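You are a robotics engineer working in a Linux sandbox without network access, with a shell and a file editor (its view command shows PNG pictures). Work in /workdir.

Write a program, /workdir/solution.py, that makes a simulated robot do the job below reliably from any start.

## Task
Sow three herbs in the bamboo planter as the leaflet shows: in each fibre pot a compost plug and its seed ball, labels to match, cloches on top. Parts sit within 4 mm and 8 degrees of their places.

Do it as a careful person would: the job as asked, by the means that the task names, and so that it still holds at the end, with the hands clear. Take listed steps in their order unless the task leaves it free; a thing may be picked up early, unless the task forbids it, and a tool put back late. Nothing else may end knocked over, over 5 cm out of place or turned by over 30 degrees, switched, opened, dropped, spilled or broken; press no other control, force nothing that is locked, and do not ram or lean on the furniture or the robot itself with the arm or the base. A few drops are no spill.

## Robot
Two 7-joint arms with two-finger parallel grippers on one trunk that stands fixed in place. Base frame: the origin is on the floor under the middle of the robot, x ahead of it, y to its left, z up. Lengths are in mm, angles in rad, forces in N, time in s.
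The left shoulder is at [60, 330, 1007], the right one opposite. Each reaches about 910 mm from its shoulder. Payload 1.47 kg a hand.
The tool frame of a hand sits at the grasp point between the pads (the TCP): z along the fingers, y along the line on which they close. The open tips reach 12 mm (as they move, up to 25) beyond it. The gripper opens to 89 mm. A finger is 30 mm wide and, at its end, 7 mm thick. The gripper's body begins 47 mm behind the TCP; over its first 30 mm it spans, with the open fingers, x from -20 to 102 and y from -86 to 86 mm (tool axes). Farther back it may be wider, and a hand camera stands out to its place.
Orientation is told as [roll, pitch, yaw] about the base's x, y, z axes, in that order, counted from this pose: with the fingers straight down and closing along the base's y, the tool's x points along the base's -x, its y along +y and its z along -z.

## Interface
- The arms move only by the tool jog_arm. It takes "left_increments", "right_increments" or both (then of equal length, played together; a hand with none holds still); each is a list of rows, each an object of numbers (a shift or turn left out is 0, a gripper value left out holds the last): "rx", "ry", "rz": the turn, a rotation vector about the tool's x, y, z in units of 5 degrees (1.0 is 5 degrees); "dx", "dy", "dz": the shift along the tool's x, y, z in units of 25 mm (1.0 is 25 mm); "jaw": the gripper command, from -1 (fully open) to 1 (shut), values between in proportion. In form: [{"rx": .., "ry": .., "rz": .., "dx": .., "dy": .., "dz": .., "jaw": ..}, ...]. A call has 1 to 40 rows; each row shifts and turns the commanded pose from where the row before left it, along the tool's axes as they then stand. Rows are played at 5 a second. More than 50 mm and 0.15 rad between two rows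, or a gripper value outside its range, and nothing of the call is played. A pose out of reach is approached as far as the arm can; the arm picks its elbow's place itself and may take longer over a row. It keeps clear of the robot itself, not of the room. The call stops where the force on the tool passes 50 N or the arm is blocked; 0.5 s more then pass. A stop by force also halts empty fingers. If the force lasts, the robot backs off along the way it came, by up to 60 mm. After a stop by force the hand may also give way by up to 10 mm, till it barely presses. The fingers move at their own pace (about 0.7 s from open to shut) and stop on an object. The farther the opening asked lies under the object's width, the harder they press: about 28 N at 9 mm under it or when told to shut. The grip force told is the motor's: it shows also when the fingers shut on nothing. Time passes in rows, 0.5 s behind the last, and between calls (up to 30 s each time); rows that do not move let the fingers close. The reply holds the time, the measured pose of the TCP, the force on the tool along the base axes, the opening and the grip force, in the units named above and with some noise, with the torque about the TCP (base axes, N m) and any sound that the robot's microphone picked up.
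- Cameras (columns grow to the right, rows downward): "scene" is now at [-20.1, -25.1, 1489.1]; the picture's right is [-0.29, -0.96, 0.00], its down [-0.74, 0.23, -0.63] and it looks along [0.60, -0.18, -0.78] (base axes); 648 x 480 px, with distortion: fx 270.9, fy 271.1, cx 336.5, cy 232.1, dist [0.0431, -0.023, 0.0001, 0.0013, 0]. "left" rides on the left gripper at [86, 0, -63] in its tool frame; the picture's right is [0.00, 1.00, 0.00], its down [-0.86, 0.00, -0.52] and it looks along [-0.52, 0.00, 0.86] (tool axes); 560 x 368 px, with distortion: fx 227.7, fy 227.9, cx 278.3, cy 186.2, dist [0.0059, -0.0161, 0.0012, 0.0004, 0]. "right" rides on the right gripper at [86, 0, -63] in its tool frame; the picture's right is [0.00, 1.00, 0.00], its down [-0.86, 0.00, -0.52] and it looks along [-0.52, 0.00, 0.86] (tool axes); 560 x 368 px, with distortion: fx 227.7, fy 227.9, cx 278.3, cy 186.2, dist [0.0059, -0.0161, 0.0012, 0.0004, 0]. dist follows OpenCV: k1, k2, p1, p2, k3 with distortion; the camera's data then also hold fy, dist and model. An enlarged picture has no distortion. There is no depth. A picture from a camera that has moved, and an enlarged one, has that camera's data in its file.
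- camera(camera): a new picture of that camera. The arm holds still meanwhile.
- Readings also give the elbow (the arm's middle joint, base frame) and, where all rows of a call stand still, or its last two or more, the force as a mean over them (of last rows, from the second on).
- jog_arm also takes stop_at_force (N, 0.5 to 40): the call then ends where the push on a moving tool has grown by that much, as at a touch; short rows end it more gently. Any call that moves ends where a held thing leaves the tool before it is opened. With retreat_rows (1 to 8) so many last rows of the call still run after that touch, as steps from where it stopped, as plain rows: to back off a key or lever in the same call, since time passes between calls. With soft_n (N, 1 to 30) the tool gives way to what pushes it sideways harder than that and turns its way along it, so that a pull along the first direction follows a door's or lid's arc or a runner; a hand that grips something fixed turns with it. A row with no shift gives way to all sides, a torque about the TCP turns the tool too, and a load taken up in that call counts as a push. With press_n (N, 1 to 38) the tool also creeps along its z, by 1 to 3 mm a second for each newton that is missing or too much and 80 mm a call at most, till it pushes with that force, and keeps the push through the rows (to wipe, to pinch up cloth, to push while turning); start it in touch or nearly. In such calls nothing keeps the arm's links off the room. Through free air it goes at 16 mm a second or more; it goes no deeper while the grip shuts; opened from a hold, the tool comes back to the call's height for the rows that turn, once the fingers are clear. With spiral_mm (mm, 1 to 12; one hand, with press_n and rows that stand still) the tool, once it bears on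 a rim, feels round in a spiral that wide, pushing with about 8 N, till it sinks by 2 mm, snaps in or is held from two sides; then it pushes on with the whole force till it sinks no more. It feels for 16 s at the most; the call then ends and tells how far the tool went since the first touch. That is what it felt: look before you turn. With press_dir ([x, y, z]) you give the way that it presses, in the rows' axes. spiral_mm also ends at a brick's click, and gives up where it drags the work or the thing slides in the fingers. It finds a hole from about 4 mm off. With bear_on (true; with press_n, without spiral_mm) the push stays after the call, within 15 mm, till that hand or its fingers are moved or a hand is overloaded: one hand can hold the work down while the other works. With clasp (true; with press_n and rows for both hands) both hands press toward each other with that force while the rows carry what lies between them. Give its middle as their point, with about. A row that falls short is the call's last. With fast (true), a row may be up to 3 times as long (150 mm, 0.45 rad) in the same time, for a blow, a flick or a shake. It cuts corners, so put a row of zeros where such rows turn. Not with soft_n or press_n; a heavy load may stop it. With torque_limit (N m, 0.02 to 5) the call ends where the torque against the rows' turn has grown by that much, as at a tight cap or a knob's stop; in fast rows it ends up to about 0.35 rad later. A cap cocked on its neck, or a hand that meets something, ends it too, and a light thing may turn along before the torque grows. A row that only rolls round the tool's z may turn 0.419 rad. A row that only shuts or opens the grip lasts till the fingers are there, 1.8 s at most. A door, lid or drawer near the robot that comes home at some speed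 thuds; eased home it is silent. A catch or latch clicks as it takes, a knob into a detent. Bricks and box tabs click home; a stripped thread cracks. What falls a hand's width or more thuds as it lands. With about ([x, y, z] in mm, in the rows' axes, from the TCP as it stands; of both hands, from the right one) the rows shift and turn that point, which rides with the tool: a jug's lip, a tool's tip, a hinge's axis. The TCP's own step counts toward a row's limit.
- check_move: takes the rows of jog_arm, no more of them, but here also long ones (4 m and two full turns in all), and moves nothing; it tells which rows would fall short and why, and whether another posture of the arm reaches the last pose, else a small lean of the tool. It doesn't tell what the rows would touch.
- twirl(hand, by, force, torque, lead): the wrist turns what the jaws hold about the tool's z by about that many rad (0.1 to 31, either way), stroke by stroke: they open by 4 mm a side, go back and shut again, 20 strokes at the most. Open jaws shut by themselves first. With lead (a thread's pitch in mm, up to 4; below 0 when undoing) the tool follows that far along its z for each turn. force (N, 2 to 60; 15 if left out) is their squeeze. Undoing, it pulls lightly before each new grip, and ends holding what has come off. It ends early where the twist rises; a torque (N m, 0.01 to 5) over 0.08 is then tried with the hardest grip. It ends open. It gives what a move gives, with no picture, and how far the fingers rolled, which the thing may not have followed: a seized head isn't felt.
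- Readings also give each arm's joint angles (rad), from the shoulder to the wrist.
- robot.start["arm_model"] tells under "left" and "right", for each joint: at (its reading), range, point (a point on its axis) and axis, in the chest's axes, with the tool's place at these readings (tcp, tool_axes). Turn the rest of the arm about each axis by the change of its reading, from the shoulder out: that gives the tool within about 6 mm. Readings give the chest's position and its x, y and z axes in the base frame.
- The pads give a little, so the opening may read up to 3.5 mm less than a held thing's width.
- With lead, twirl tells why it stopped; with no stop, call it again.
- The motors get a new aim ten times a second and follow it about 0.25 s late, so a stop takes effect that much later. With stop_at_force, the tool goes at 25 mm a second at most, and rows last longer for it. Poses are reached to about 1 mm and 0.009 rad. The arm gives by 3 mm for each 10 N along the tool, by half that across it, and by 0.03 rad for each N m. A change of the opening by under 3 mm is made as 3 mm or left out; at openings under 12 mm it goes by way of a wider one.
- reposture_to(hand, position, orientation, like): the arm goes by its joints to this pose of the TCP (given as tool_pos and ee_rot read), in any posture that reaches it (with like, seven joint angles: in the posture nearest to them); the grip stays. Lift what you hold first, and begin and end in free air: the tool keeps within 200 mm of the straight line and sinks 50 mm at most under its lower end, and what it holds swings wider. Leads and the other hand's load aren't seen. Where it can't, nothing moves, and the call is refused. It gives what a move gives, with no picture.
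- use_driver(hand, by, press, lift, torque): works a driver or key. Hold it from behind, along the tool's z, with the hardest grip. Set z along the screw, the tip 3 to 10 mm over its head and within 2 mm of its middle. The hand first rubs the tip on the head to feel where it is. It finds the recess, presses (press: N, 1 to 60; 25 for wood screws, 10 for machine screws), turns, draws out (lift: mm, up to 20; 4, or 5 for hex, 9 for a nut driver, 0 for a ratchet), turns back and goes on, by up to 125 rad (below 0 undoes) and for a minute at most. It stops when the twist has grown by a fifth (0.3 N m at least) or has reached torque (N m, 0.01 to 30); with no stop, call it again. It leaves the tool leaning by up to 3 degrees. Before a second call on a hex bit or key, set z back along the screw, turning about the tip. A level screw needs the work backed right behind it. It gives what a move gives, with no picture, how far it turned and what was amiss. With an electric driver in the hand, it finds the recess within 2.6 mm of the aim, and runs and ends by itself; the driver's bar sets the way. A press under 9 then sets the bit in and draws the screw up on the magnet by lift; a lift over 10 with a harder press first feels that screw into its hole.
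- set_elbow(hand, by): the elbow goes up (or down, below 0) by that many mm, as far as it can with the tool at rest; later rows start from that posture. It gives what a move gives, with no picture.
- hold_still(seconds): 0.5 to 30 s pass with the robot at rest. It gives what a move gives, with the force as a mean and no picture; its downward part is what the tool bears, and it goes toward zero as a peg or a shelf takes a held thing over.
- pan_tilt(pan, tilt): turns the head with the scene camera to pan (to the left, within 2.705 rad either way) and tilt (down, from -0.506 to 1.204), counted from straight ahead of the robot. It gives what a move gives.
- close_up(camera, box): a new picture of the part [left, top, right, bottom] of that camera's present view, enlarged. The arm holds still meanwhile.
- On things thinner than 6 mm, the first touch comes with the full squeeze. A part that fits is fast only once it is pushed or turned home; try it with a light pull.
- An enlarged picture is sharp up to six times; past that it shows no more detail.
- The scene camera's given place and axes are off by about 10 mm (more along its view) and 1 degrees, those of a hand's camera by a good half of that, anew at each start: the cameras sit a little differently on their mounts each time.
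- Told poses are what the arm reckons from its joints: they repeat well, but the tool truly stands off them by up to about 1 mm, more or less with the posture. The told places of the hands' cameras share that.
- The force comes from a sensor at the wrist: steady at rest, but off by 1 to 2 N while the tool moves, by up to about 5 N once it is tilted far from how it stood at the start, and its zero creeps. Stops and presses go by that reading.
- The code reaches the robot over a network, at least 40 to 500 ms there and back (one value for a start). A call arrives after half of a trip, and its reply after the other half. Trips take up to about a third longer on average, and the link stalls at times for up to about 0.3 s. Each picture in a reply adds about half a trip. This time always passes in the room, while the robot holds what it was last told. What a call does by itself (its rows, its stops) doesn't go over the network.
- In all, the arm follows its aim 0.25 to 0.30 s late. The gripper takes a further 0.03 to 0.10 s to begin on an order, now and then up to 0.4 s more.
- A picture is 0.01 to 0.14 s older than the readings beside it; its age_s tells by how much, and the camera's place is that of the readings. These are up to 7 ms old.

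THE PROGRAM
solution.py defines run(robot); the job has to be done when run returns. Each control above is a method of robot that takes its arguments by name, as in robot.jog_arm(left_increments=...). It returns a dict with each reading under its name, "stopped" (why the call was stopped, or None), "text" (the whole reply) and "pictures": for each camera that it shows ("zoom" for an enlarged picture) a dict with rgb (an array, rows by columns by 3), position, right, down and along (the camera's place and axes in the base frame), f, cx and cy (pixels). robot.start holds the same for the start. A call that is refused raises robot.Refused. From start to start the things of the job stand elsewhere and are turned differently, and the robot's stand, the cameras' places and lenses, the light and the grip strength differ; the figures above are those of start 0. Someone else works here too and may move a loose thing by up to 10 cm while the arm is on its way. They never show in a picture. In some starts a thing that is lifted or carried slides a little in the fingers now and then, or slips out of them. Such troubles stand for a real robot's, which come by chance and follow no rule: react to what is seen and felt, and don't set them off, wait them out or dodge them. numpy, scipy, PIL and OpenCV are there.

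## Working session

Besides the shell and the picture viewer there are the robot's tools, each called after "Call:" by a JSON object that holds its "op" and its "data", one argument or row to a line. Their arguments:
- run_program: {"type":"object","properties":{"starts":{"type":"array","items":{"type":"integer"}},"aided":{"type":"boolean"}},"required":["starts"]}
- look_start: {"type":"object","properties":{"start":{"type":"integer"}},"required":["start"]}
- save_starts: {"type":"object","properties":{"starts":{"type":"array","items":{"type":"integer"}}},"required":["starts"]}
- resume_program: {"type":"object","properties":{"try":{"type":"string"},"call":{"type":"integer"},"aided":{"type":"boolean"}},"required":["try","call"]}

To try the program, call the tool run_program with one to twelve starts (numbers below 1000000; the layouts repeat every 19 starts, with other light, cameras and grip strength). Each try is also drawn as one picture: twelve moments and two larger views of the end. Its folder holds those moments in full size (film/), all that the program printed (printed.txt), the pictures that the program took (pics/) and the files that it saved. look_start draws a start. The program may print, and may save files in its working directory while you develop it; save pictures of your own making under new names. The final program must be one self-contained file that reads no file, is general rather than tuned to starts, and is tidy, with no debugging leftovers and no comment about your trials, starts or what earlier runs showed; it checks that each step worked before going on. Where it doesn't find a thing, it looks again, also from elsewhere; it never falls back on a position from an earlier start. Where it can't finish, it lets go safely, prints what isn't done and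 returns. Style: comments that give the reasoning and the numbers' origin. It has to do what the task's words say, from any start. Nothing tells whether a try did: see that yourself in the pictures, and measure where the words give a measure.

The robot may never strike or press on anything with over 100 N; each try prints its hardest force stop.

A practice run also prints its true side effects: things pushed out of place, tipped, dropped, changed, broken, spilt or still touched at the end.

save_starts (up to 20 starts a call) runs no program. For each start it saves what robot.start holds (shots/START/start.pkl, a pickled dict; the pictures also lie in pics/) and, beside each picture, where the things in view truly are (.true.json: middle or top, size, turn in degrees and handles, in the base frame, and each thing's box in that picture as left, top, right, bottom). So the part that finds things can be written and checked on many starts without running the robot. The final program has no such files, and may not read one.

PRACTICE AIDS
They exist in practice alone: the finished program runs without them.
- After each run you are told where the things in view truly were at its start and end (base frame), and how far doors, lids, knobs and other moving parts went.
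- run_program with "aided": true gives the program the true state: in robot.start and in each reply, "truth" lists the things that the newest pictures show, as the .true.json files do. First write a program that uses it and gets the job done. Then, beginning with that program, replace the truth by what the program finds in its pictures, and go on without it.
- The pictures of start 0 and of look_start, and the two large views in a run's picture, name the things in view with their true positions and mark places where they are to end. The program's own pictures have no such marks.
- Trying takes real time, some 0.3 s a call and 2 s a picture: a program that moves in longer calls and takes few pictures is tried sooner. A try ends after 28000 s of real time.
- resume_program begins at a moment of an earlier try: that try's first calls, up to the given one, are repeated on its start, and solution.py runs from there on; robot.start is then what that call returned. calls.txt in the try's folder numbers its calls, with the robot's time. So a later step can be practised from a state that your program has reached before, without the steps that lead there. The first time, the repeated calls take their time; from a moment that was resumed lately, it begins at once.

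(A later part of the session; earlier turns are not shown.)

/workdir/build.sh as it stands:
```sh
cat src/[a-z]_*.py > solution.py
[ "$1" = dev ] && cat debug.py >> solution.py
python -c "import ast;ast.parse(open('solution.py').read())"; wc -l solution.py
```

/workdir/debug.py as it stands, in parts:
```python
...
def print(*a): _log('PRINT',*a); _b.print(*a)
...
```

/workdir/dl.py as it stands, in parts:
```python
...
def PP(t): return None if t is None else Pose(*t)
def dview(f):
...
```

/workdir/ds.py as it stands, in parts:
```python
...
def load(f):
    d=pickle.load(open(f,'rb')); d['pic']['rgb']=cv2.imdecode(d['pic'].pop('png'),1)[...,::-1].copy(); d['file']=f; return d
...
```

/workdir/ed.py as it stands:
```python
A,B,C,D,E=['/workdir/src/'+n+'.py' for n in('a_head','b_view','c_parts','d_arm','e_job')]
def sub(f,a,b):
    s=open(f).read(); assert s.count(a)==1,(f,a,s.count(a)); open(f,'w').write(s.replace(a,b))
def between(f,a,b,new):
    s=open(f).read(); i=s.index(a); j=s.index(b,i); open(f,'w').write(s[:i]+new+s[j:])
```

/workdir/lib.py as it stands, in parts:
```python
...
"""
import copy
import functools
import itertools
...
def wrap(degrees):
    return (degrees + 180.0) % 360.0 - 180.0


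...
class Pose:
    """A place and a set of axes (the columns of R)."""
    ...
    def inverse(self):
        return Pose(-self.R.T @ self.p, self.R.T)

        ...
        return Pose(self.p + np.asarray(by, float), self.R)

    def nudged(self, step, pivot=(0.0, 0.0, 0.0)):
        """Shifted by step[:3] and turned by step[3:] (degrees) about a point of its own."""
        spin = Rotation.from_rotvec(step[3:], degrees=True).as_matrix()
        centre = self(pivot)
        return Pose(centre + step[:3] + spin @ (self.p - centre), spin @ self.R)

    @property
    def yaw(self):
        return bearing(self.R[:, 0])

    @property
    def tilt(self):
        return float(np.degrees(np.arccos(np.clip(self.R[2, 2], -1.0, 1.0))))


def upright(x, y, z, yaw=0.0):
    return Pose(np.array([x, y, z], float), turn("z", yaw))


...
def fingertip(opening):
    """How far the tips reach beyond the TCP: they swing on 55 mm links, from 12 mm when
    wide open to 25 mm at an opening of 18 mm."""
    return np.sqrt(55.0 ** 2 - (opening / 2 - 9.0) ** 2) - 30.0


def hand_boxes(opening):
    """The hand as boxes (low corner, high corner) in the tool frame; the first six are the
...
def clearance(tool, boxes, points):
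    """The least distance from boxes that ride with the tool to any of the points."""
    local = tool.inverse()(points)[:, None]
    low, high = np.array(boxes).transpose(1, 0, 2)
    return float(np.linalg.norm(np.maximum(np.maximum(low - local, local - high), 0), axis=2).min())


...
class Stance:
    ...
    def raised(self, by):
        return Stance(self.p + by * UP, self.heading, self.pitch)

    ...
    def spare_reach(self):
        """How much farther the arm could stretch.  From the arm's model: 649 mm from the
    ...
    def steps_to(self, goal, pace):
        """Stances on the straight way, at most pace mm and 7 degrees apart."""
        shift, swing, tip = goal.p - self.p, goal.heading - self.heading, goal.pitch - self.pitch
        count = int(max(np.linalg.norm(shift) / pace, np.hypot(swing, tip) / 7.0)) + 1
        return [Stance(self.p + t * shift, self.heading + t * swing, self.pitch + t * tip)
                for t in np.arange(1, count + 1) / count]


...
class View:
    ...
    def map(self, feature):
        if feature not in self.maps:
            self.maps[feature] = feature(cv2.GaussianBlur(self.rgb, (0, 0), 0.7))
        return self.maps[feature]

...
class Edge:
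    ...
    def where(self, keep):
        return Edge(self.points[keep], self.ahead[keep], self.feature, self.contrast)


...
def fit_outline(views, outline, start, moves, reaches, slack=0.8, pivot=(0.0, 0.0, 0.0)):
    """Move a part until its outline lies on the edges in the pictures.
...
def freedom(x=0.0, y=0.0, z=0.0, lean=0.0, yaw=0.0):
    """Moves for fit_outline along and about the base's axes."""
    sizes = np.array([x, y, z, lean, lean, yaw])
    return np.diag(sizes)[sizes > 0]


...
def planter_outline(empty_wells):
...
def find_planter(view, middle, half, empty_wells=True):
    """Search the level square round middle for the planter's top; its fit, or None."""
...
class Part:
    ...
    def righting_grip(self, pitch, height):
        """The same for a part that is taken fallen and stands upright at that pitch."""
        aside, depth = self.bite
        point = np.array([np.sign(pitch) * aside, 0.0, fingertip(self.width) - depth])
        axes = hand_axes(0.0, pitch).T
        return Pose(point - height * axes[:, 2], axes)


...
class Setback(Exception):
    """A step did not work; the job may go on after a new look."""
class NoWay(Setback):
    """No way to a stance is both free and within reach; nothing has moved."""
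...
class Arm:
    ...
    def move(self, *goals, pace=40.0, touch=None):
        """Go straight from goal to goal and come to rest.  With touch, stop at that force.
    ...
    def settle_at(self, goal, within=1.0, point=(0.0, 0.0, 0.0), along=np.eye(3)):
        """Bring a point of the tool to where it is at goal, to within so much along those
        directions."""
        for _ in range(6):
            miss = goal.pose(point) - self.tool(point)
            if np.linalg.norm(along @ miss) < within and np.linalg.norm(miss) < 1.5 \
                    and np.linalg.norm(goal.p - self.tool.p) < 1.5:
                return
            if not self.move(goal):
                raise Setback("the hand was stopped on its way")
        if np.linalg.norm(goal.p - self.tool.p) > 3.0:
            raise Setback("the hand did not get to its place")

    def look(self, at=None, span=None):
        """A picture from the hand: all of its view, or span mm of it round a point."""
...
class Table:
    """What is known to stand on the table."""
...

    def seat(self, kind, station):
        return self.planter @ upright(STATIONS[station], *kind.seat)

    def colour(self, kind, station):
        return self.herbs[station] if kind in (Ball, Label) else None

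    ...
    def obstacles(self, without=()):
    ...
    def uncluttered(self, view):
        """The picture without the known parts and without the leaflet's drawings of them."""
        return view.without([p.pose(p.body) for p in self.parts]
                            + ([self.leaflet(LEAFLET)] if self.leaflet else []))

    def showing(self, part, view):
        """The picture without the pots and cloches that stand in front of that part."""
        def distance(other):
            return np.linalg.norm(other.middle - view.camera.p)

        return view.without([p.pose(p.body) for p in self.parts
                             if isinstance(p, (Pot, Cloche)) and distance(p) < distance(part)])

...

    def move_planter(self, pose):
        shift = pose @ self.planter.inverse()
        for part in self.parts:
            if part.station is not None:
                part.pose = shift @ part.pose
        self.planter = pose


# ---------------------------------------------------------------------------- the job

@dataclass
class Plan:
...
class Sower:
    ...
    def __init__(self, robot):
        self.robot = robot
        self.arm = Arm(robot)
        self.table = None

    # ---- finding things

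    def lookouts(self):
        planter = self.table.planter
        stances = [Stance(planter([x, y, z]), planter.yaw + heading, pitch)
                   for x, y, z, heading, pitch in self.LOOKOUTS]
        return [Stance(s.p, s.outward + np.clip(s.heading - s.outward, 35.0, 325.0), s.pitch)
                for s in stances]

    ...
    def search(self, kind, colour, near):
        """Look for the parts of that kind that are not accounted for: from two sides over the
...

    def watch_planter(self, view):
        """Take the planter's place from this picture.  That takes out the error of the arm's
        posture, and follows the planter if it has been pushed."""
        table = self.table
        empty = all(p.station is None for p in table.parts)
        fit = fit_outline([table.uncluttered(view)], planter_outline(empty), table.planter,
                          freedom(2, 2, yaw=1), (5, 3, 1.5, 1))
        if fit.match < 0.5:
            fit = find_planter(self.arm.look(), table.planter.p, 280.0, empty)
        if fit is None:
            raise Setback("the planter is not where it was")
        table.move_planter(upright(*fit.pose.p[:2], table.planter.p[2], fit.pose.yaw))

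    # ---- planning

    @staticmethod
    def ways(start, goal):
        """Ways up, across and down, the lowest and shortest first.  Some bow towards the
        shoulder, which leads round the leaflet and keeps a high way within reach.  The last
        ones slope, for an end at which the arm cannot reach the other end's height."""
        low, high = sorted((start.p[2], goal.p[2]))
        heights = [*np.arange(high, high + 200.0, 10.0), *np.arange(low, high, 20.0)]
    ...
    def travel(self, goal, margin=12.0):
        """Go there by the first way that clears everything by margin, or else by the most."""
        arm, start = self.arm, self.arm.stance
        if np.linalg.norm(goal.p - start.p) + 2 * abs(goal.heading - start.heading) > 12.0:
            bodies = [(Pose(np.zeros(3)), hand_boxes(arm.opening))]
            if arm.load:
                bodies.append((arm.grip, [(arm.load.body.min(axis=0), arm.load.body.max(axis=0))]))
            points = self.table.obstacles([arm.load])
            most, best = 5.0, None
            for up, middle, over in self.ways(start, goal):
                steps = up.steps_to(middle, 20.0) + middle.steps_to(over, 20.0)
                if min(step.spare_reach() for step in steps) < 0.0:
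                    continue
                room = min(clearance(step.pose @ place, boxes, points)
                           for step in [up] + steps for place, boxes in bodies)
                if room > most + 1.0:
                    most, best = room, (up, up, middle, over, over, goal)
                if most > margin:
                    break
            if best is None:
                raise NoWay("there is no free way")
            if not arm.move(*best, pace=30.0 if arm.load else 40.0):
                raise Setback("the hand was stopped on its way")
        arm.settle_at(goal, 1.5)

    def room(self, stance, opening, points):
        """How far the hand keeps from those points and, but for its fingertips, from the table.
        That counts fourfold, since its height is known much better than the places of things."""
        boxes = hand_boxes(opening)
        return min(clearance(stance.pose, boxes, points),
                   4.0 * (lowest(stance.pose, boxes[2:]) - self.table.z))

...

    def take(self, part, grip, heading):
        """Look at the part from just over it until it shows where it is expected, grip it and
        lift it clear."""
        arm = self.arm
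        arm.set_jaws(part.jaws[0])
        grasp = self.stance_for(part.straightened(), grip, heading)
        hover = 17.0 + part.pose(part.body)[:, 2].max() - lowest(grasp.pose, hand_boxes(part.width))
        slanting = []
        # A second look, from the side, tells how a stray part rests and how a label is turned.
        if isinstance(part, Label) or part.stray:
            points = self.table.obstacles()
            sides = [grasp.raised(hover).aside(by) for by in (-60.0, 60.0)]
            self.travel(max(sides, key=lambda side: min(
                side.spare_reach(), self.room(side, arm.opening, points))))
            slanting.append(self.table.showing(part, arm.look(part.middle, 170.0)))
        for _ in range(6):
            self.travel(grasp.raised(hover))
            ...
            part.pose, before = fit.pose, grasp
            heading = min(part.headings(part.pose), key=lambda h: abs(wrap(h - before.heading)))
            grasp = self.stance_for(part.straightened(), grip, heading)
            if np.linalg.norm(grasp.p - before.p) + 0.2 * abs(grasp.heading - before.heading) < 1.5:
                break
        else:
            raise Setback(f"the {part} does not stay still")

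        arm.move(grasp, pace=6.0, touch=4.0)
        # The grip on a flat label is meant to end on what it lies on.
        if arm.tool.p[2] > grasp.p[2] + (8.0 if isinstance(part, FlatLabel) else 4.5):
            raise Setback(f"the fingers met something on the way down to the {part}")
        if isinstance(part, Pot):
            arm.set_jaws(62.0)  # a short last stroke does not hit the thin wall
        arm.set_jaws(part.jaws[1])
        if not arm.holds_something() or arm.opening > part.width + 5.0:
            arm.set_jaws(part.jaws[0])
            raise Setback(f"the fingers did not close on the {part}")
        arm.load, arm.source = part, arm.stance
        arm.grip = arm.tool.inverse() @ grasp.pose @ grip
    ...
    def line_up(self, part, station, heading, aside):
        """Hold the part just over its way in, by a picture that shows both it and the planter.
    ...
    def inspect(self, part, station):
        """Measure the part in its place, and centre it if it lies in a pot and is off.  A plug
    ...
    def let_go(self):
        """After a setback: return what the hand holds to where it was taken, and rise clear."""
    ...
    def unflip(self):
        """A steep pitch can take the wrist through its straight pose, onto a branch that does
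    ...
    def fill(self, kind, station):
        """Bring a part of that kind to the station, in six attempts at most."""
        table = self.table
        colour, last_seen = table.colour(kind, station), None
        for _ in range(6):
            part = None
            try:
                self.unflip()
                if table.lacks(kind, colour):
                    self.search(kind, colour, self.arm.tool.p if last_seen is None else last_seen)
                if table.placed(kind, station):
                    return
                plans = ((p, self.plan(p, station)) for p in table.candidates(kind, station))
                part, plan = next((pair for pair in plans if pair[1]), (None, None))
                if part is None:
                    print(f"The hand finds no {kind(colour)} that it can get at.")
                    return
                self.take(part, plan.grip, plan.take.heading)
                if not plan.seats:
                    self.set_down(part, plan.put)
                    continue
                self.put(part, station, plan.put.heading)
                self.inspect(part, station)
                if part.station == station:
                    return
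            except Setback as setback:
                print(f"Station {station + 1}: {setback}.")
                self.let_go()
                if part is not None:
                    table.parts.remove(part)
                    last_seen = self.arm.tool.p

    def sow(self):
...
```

```bash
cd /workdir && cp -r src src_v3 && python - <<'E'
from ed import *
# planter tracking
between(E,'    def move_planter(self, pose):','\n\n# ---------------------------------------------------------------------------- the job','''    def move_planter(self, x, y, yaw):
        pose = upright(x, y, self.planter.p[2], yaw)
        shift = pose @ self.planter.inverse()
        for part in self.parts:
            if part.station is not None:
                part.pose = shift @ part.pose
        self.planter = pose

    def track_planter(self, view):
        """Take the planter's place from this picture, which takes out the error of the arm's
        posture.  Returns whether it shows within a few millimetres of where it was."""
        view, outline = self.uncluttered(view), planter_outline(self.empty)
        fit = fit_outline([view], outline, self.planter, freedom(2, 2, yaw=1), (5, 3, 1.5, 1))

        def crosswise(view, pose):  # the long edges would also match after a push along them
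            return [edge.where(abs(edge.ahead[:, 1]) > 0.7) for edge in outline(view, pose)]

        ends = fit_outline([view], crosswise, fit.pose, freedom(0.1), (1.5,))
        if fit.match < 0.55 or ends.match < 0.15 and ends.seen > 0.08:
            return False
        self.move_planter(*fit.pose.p[:2], fit.pose.yaw)
        return True

    def recover_planter(self, view):
        """The same, in a wide picture, for a planter that may have been pushed farther.  That
        does not turn it round, and with pots in its wells its front is hard to tell."""
        before = self.planter
        if self.track_planter(view):
            return True
        fit = find_planter(view, before.p, 280.0, self.empty)
        if fit:
            self.move_planter(*fit.pose.p[:2], before.yaw + wrap(2 * (fit.pose.yaw - before.yaw)) / 2)
            if self.track_planter(view):
                return True
            self.move_planter(*before.p[:2], before.yaw)
        return False
''')
sub(E,'''    def seat(self, kind, station):
''','''    @property
    def empty(self):
        return all(part.station is None for part in self.parts)

    def seat(self, kind, station):
''')
between(E,'    def watch_planter(self, view):','    # ---- planning','''    def watch_planter(self, view):
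        if not self.table.track_planter(view) and not self.table.recover_planter(self.arm.look()):
            raise Setback("the planter is not where it was")

    def look_for_planter(self):
        """After a setback, from a lookout that shows all of it."""
        for stance in self.lookouts():
            with contextlib.suppress(NoWay):
                self.travel(stance, margin=60.0)
                if self.table.recover_planter(self.arm.look()):
                    return
        raise Setback("the planter is nowhere to be seen")

''')
sub(A,'import copy\n','import contextlib\nimport copy\n')
E
sh build.sh; cp solution.py lib.py; cat > t_cross.py <<'E'
from dl import *
import lib,random,collections
from multiprocessing import Pool
def table(d):
    T=lib.Table(PP(d['planter'])); T.parts=d['P']; T.leaflet=PP(d['leaflet']); return T
def one(f):
    d,v=dview(f); T=table(d); return f,T.track_planter(v)
def two(f):
    d,v=dview(f); T=table(d); t=[t for t in d['truth'] or [] if 'planter' in t['name']]
    base=T.planter; out=[]
    for by,yaw in (((0,0),0),((8,0),0),((-88,0),0),((50,60),12)):
        p=base@upright(*by,0,yaw); T.move_planter(*p.p[:2],p.yaw); r=T.recover_planter(v)
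        out.append('-' if not r else round(float(np.linalg.norm((T.planter.p-(t[0]['centre'] if t else base.p))[:2])),1))
    return f,out
if __name__=='__main__':
    fs=sorted(glob.glob('runs/037_*/*line_up.pkl')+glob.glob('runs/037_*/*inspect.pkl'))
    print([f[9:] for f,r in Pool(2).map(one,fs) if not r])
    fs=sorted(glob.glob('runs/038_start[479]/*search.pkl'))[::4]
    for f,r in Pool(2).map(two,fs): print(f[9:-11],*r,end=' | ')
E
sed -i 's/^_wrap(Table,.move_planter.*$/_wrap(Table,"track_planter",lambda s,r,*a:_log("  planter",r,s.planter.p,round(s.planter.yaw,2)))/' debug.py; head -5 dv.py; time python t_cross.py
```

```text
1711 solution.py
import glob,types,sys
src=''.join(open(f).read() for f in sorted(glob.glob('/workdir/src/[a-z]_*.py')))
open('/workdir/lib.py','w').write(src)
from lib import *
from ds import *
[]
start4/048 0.9 0.9 88.7 0.9 | start4/062 0.3 - - - | start4/082 0.3 0.3 0.3 0.3 | start4/092 0.6 0.6 87.7 0.6 | start4/100 0.2 0.2 86.5 0.2 | start4/110 0.2 0.3 86.9 0.2 | start4/120 0.5 0.5 87.5 0.5 | start4/129 0.3 0.3 86.9 0.3 | start4/139 0.1 0.1 0.1 0.1 | start4/143 0.2 0.2 0.2 0.1 | start4/147 1.0 1.0 1.0 1.0 | start4/153 0.7 7.7 - - | start4/157 0.6 2.7 2.7 2.7 | start4/161 1.0 1.0 1.0 1.0 | start4/169 0.5 - - - | start4/173 0.8 - - - | start4/177 1.0 1.0 1.0 1.0 | start4/183 0.4 - - - | start4/187 0.5 0.5 0.5 0.5 | start4/191 0.3 0.4 0.4 0.4 | start4/195 0.8 0.8 0.8 0.8 | start4/199 0.6 0.6 0.6 0.6 | start4/203 0.4 0.5 0.5 0.5 | start4/207 0.7 0.7 0.7 0.7 | start4/211 0.7 0.7 0.7 0.7 | start4/215 0.5 0.5 88.7 0.5 | start4/219 0.7 0.6 0.6 0.6 | start4/223 0.8 0.8 0.8 0.8 | start4/227 0.4 0.4 88.7 0.4 | start7/051 0.7 0.7 87.9 0.7 | start7/070 0.7 0.7 0.7 0.7 | start7/080 0.7 0.7 88.0 0.7 | start7/092 0.4 8.1 - - | start7/108 - 9.1 - - |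 start9/027 - - - - | start9/061 0.2 0.2 88.0 0.2 | start9/076 0.4 0.4 87.9 0.4 | start9/086 0.1 0.1 88.1 0.1 | start9/096 0.2 0.2 88.2 0.2 | start9/109 0.1 0.1 88.3 0.1 | start9/117 0.3 0.3 88.3 0.3 | start9/125 0.1 0.1 88.5 0.1 | start9/136 0.5 0.6 0.6 0.6 | start9/147 0.2 0.2 0.2 0.2 | start9/158 0.4 0.5 88.1 0.5 | start9/162 0.5 2.0 2.0 2.0 | start9/166 0.3 0.3 88.3 0.3 | start9/172 0.3 8.9 88.3 9.0 | start9/176 0.6 1.8 1.8 1.8 | start9/180 0.5 0.5 88.6 0.5 | start9/188 0.3 - 88.0 - | start9/192 0.6 2.1 2.1 2.1 | start9/196 0.4 0.4 88.5 0.4 | start9/202 0.5 9.3 88.5 - | start9/206 0.8 1.8 2.0 2.0 | start9/210 0.5 0.5 88.4 0.5 | start9/218 0.3 0.3 87.8 0.3 | start9/222 0.7 - - - | start9/226 0.6 0.6 88.6 0.6 | start9/230 0.1 0.1 88.0 0.1 | start9/234 0.6 1.2 2.1 2.1 | start9/238 0.2 0.2 88.4 0.2 | 
real	0m49.902s
user	1m36.359s
sys	0m1.415s
```

```bash
cd /workdir && python - <<'E'
from ed import *
between(E,'''        before = self.planter
        if self.track_planter(view):''','\n\n# ---------------------------------------------------------------------------- the job','''        before = self.planter
        fit = find_planter(view, before.p, 280.0, self.empty)
        for pose in [fit.pose, before] if fit else [before]:
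            self.move_planter(*pose.p[:2], before.yaw + wrap(2.0 * (pose.yaw - before.yaw)) / 2.0)
            if self.track_planter(view):
                return True
        return False
''')
E
sed -i 's/^    print(\[f\[9:\].*$//' t_cross.py; time python t_cross.py
```

```text
start4/048 0.9 0.9 0.9 0.9 | start4/062 0.3 - - - | start4/082 0.3 0.3 0.3 0.3 | start4/092 0.6 0.6 0.6 0.6 | start4/100 0.2 0.2 0.2 0.2 | start4/110 0.3 0.3 0.3 0.2 | start4/120 0.5 0.5 0.5 0.5 | start4/129 0.3 0.3 0.3 0.3 | start4/139 0.1 0.1 0.1 0.1 | start4/143 1.6 0.2 0.2 0.1 | start4/147 1.0 1.0 1.0 1.0 | start4/153 0.7 7.7 - - | start4/157 2.7 2.7 2.7 2.7 | start4/161 1.0 1.0 1.0 1.0 | start4/169 0.5 - - - | start4/173 0.8 - - - | start4/177 1.0 1.0 1.0 1.0 | start4/183 0.4 - - - | start4/187 0.5 0.5 0.5 0.5 | start4/191 0.4 0.4 0.4 0.4 | start4/195 0.8 0.8 0.8 0.8 | start4/199 0.6 0.6 0.6 0.6 | start4/203 0.5 0.5 0.5 0.5 | start4/207 0.7 0.7 0.7 0.7 | start4/211 0.7 0.7 0.7 0.7 | start4/215 0.5 0.5 0.5 0.5 | start4/219 0.6 0.6 0.6 0.6 | start4/223 0.8 0.8 0.8 0.8 | start4/227 0.4 0.4 0.4 0.4 | start7/051 0.7 0.7 0.7 0.7 | start7/070 0.7 0.7 0.7 0.7 | start7/080 0.7 0.7 0.7 0.7 | start7/092 0.4 13.1 - - | start7/108 - 9.1 - - | start9/027 - - - - | start9/061 0.2 0.2 0.2 0.2 | start9/076 0.4 0.4 0.4 0.4 | start9/086 0.1 0.1 0.1 0.1 | start9/096 0.2 0.2 0.2 0.2 | start9/109 0.1 0.1 0.1 0.1 | start9/117 0.3 0.3 0.3 0.3 | start9/125 0.1 0.1 0.1 0.1 | start9/136 0.6 0.6 0.6 0.6 | start9/147 0.2 0.2 0.2 0.2 | start9/158 0.5 0.5 0.5 0.5 | start9/162 2.0 2.0 2.0 2.0 | start9/166 0.3 0.3 0.3 0.3 | start9/172 9.0 9.0 88.3 9.0 | start9/176 1.8 1.8 1.8 1.8 | start9/180 0.5 0.5 0.5 0.5 | start9/188 0.3 - 88.0 - | start9/192 2.1 2.1 2.1 2.1 | start9/196 0.4 0.4 0.4 0.4 | start9/202 0.5 9.3 88.5 - | start9/206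 1.8 1.8 2.0 2.0 | start9/210 0.5 0.5 0.5 0.5 | start9/218 0.3 0.3 0.3 0.3 | start9/222 0.7 - - - | start9/226 0.6 0.6 0.6 0.6 | start9/230 0.1 0.1 0.1 0.1 | start9/234 2.1 1.2 2.1 2.1 | start9/238 0.2 0.2 0.2 0.2 | 
real	1m4.754s
user	2m4.251s
sys	0m0.295s
```

```bash
cd /workdir && F='s/q \[[^]]*\]//;s/.stops so far[^]]*N.,//;s/the commanded pose.*"\]//'; for r in "4 329 353" "7 255 290"; do set -- $r; sed -n "/^\[$2 /,/^\[$3 /p" runs/038_start$1/log.txt | grep -E "STRAY|PLAN|fit|touch|jaws 9|PRINT" | sed -e "$F" | cut -c1-190; echo; done
```

```text
[329 602s] STRAY True blue label FlatLabel [ 651.92 -356.16  738.76] 64 None | est-true [ 0.78  0.22 -1.74] tilt 65
[329 602s] PLAN blue label 2 [ 652. -356.  739.] FlatLabel tilt 64 take 197 -9 put 226 55 [ 740. -243.  836.] True
[334 623s]   fit 90 blue label m 1.00 seen 1.00 d [-1.05 -1.53  1.44] tilt 64.6 | est-true [-0.77 -0.13 -0.84] tilt 65
[336 626s]   fit 91 blue label m 1.00 seen 1.00 d [0.26 0.19 0.2 ] tilt 64.5 | est-true [-0.49 -0.19 -0.56] tilt 65
[337 628s]   move [ 708.3 -331.6  799.8] 203 -9.3 top 800 {'pace': 6.0, 'touch': 4.0} err [0.7 0.1 1.7] [-0.4 -0.4  0.2]  F [0.9, 0.3, 1.7] 22.8 0.0 
[338 629s]   jaws 9.0 9.6 0.7
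[340 632s] PRINT Station 3: the fingers did not close on the blue label.
[346 642s] STRAY True blue label FlatLabel [ 650.89 -351.63  738.87] 90 None | est-true [-0.01 -0.52 -2.13] tilt 90
[346 642s] PLAN blue label 2 [ 651. -352.  739.] FlatLabel tilt 90 take 188 15 put 311 15 [ 324. -106.  758.] False
[351 665s]   fit 95 blue label m 1.00 seen 0.92 d [-0.53 -0.4   1.37] tilt 90.1 | est-true [-0.67 -0.49 -0.81] tilt 90
[352 667s]   move [ 691.4 -346.1  759. ] 187 14.9 top 759 {'pace': 6.0, 'touch': 4.0} err [ 1.1 -0.2  9.5] [ 0.  -0.1  0.2]  F [-0.6, -0.5, 0.9] 22.3 0.1 STOPPED
[352 667s] PRINT Station 3: the fingers met something on the way down to the blue label.

[255 424s] STRAY True blue label FlatLabel [ 598.58 -351.06  740.19] 59 None | est-true [ 0.13 -0.38 -0.71] tilt 60
[255 424s] PLAN blue label 2 [ 599. -351.  740.] FlatLabel tilt 59 take 241 -4 put 216 55 [ 711. -285.  838.] True
[260 446s]   fit 73 blue label m 1.00 seen 0.80 d [ 0.05 -0.65  1.05] tilt 59.8 | est-true [-0.03 -0.52 -0.34] tilt 60
[262 448s]   fit 74 blue label m 1.00 seen 0.83 d [-0.19  0.19  0.13] tilt 59.8 | est-true [ 0.06 -0.27 -0.21] tilt 60
[263 450s]   move [ 630.2 -303.1  805.8] 236 -4.6 top 806 {'pace': 6.0, 'touch': 4.0} err [0.4 0.6 0.5] [ 0.2  0.1 -0.2]  F [-0.5, -0.6, 1.2] 22.7 0.0 
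[264 451s]   jaws 9.0 9.7 0.1
[266 453s] PRINT Station 3: the fingers did not close on the blue label.
[272 464s] STRAY True blue label FlatLabel [ 597.82 -352.81  740.23] 60 None | est-true [ 0.11 -0.35 -0.66] tilt 61
[272 464s] PLAN blue label 2 [ 598. -353.  740.] FlatLabel tilt 60 take 242 -5 put 216 55 [ 711. -285.  838.] True
[277 488s]   fit 78 blue label m 1.00 seen 0.76 d [-0.47 -0.13  1.27] tilt 60.6 | est-true [ 0.14 -0.06  0.32] tilt 61
[279 491s]   fit 79 blue label m 1.00 seen 0.82 d [ 0.53 -0.5  -0.58] tilt 60.7 | est-true [ 0.08 -0.77 -0.31] tilt 61
[280 493s]   move [ 629.3 -303.8  804.4] 237 -5.5 top 804 {'pace': 6.0, 'touch': 4.0} err [ 0.4 -0.2  0.7] [ 0.4 -0.1  0.4]  F [-0.5, -0.5, 0.8] 22.4 0.0 
[281 494s]   jaws 9.0 8.9 0.2
[283 496s] PRINT Station 3: the fingers did not close on the blue label.
[289 507s] STRAY True blue label FlatLabel [ 583.78 -356.    774.16] 90 None | est-true [-0.38 -0.03  0.16] tilt 86
[289 507s] PLAN blue label 2 [ 584. -356.  774.] FlatLabel tilt 90 take 55 0 put 129 0 [ 332. -113.  763.] False
```

```bash
cd /workdir && python - <<'E'
from ed import *
between(E,'''        slanting = []
        # A second look''','''        for _ in range(6):
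            self.travel(grasp.raised(hover))''','''        doubtful = isinstance(part, Label) or part.stray
        slanting = self.look_from_side(part, grasp.raised(hover)) if doubtful else []
''')
sub(E,'''    def take(self, part, grip, heading):
''','''    def look_from_side(self, part, over):
        """A second picture, which tells how a stray part rests and how a label is turned.  The
        list is empty if there is no room for the hand on either side."""
        def leeway(stance):
            return min(stance.spare_reach(), self.room(stance, self.arm.opening, points))

        points = self.table.obstacles()
        for rise in (0.0, 30.0, 60.0):
            side = max((over.raised(rise).aside(by) for by in (-60.0, 60.0)), key=leeway)
            if leeway(side) > 10.0:
                self.travel(side)
                return [self.table.showing(part, self.arm.look(part.middle, 170.0))]
        return []

    def take(self, part, grip, heading):
''')
sub(E,'''        arm.move(grasp, pace=6.0, touch=4.0)
        # The grip on a flat label is meant to end on what it lies on.
        if arm.tool.p[2] > grasp.p[2] + (8.0 if isinstance(part, FlatLabel) else 4.5):
''','''        # For a flat label the fingers go on till they touch what it lies on, if that is near.
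        flat = isinstance(part, FlatLabel)
        arm.move(grasp.raised(-5.0 if flat else 0.0), pace=6.0, touch=4.0)
        if arm.tool.p[2] > grasp.p[2] + (8.0 if flat else 4.5):
''')
sub(C,'''        """The same for a part that is taken fallen and stands upright at that pitch."""
        aside, depth = self.bite
        point = np.array([np.sign(pitch) * aside, 0.0, fingertip(self.width) - depth])
''','''        """The same for a part that is taken fallen and stands upright at that pitch."""
        aside, depth = self.bite
        low_side = np.sign(pitch * (self.pose.tilt - abs(pitch)))  # of the pads, as they take it
        point = np.array([low_side * aside, 0.0, fingertip(self.width) - depth])
''')
between(E,'''        """Go there by the first way that clears''','''    def room(self, stance''','''        """Go there by the first way that clears everything by margin, or else by the most.
        The last 40 mm down are left to settle_at, which feels its way."""
        arm, start = self.arm, self.arm.stance
        points = self.table.obstacles([arm.load])
        if self.room(goal, arm.opening, points) <= 0.0:
            raise NoWay("there is no room for the hand")
        if np.linalg.norm(goal.p - start.p) + 2 * abs(goal.heading - start.heading) > 12.0:
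            bodies = [(Pose(np.zeros(3)), hand_boxes(arm.opening))]
            if arm.load:
                bodies.append((arm.grip, [(arm.load.body.min(axis=0), arm.load.body.max(axis=0))]))
            most, best = 5.0, None
            for up, middle, over in self.ways(start, goal):
                steps = up.steps_to(middle, 20.0) + middle.steps_to(over, 20.0)
                if min(step.spare_reach() for step in steps) < 0.0:
                    continue
                room = min(clearance(step.pose @ place, boxes, points)
                           for step in [up] + steps for place, boxes in bodies)
                if room > most + 1.0:
                    near = goal.raised(min(over.p[2] - goal.p[2], 40.0))
                    most, best = room, (up, up, middle, over, over, near)
                if most > margin:
                    break
            if best is None:
                raise NoWay("there is no free way")
            if not arm.move(*best, pace=30.0 if arm.load else 40.0):
                raise Setback("the hand was stopped on its way")
        arm.settle_at(goal, 1.5)

''')
sub(D,'''        """Bring a point of the tool to where it is at goal, to within so much along those
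        directions."""''','''        """Bring a point of the tool to where it is at goal, to within so much along those
        directions.  A touch of 8 N, well over the sensor's drift in motion, calls that off."""''')
sub(D,'''            if not self.move(goal):
''','''            if not self.move(goal, pace=10.0, touch=8.0):
''')
sub(E,'''        colour, last_seen = table.colour(kind, station), None
        for _ in range(6):
            part = None
            try:
                self.unflip()
''','''        colour, last_seen = table.colour(kind, station), None
        for _ in range(6):
            part = None
            try:
                self.unflip()
                if self.shaken:
                    self.look_for_planter()
''')
sub(E,'''                self.let_go()
                if part is not None:
                    table.parts.remove(part)
''','''                self.let_go()
                self.shaken = True
                if part is not None:
                    table.parts.remove(part)
''')
sub(E,'''                if self.table.recover_planter(self.arm.look()):
                    return
''','''                if self.table.recover_planter(self.arm.look()):
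                    self.shaken = False
                    return
''')
sub(E,'''        self.table = None

''','''        self.table = None
        self.shaken = False  # whether a setback may have moved the planter

''')
sub(E,'''        """After a setback, from a lookout that shows all of it."""''','''        """Measure it anew, from a lookout that shows all of it."""''')
E
sh build.sh dev; awk 'length>100' src/*.py
```

```text
1801 solution.py
```

Call:
{"op": "run_program", "data": {
  "starts": [50]
}}

```text
start 50: the program ran to its end; ended at 575 s after 332 calls; force stops 0; side effects: none; picture: runs/039_start50/film.png
truly, at the start (base frame, mm): bamboo planter middle [644.0, -249.0, 757.0], turned -41.0 degrees; fibre pot middle [400.0, -137.0, 769.0], turned -49.0 degrees; compost plug middle [295.0, -89.0, 761.0], turned -31.0 degrees; red seed ball middle [525.0, -323.0, 761.0], turned -49.0 degrees; red basil label middle [632.0, -412.0, 794.0], turned -34.0 degrees; clear cloche middle [738.0, -504.0, 780.0], turned -41.0 degrees; fibre pot middle [482.0, -105.0, 769.0], turned -45.0 degrees; compost plug middle [360.0, -45.0, 761.0], turned -33.0 degrees; yellow seed ball middle [459.0, -248.0, 761.0], turned -49.0 degrees; yellow dill label middle [674.0, -440.0, 794.0], turned -34.0 degrees; clear cloche middle [831.0, -384.0, 780.0], turned -44.0 degrees; fibre pot middle [621.0, -14.0, 769.0], turned -32.0 degrees; compost plug middle [457.0, 19.0, 761.0], turned -32.0 degrees; blue seed ball middle [492.0, -285.0, 761.0], turned -49.0 degrees; blue parsley label middle [590.0, -385.0, 794.0], turned -34.0 degrees; clear cloche middle [836.0, -546.0, 780.0], turned -49.0 degrees
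truly, at the end (base frame, mm): bamboo planter middle [644.0, -249.0, 757.0], turned -41.0 degrees; fibre pot middle [571.0, -199.0, 777.0], turned -151.0 degrees; compost plug middle [571.0, -199.0, 772.0], turned -29.0 degrees; red seed ball middle [571.0, -198.0, 791.0], turned -79.0 degrees; red basil label middle [608.0, -157.0, 794.0], turned -40.0 degrees; clear cloche middle [636.0, -257.0, 814.0], turned -41.0 degrees; fibre pot middle [703.0, -315.0, 777.0], turned -60.0 degrees; compost plug middle [637.0, -257.0, 772.0], turned -17.0 degrees; yellow seed ball middle [637.0, -257.0, 791.0], turned -49.0 degrees; yellow dill label middle [674.0, -214.0, 795.0], turned -41.0 degrees; clear cloche middle [569.0, -200.0, 814.0], turned -59.0 degrees; fibre pot middle [637.0, -257.0, 777.0], turned -17.0 degrees; compost plug middle [704.0, -314.0, 772.0], turned -29.0 degrees; blue seed ball middle [704.0, -315.0, 791.0], turned -48.0 degrees; blue parsley label middle [741.0, -272.0, 795.0], turned -41.0 degrees; clear cloche middle [703.0, -314.0, 814.0], turned -64.0 degrees
Station 1: the fibre pot slipped out of the fingers.
Station 2: the compost plug is not where it was.
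```

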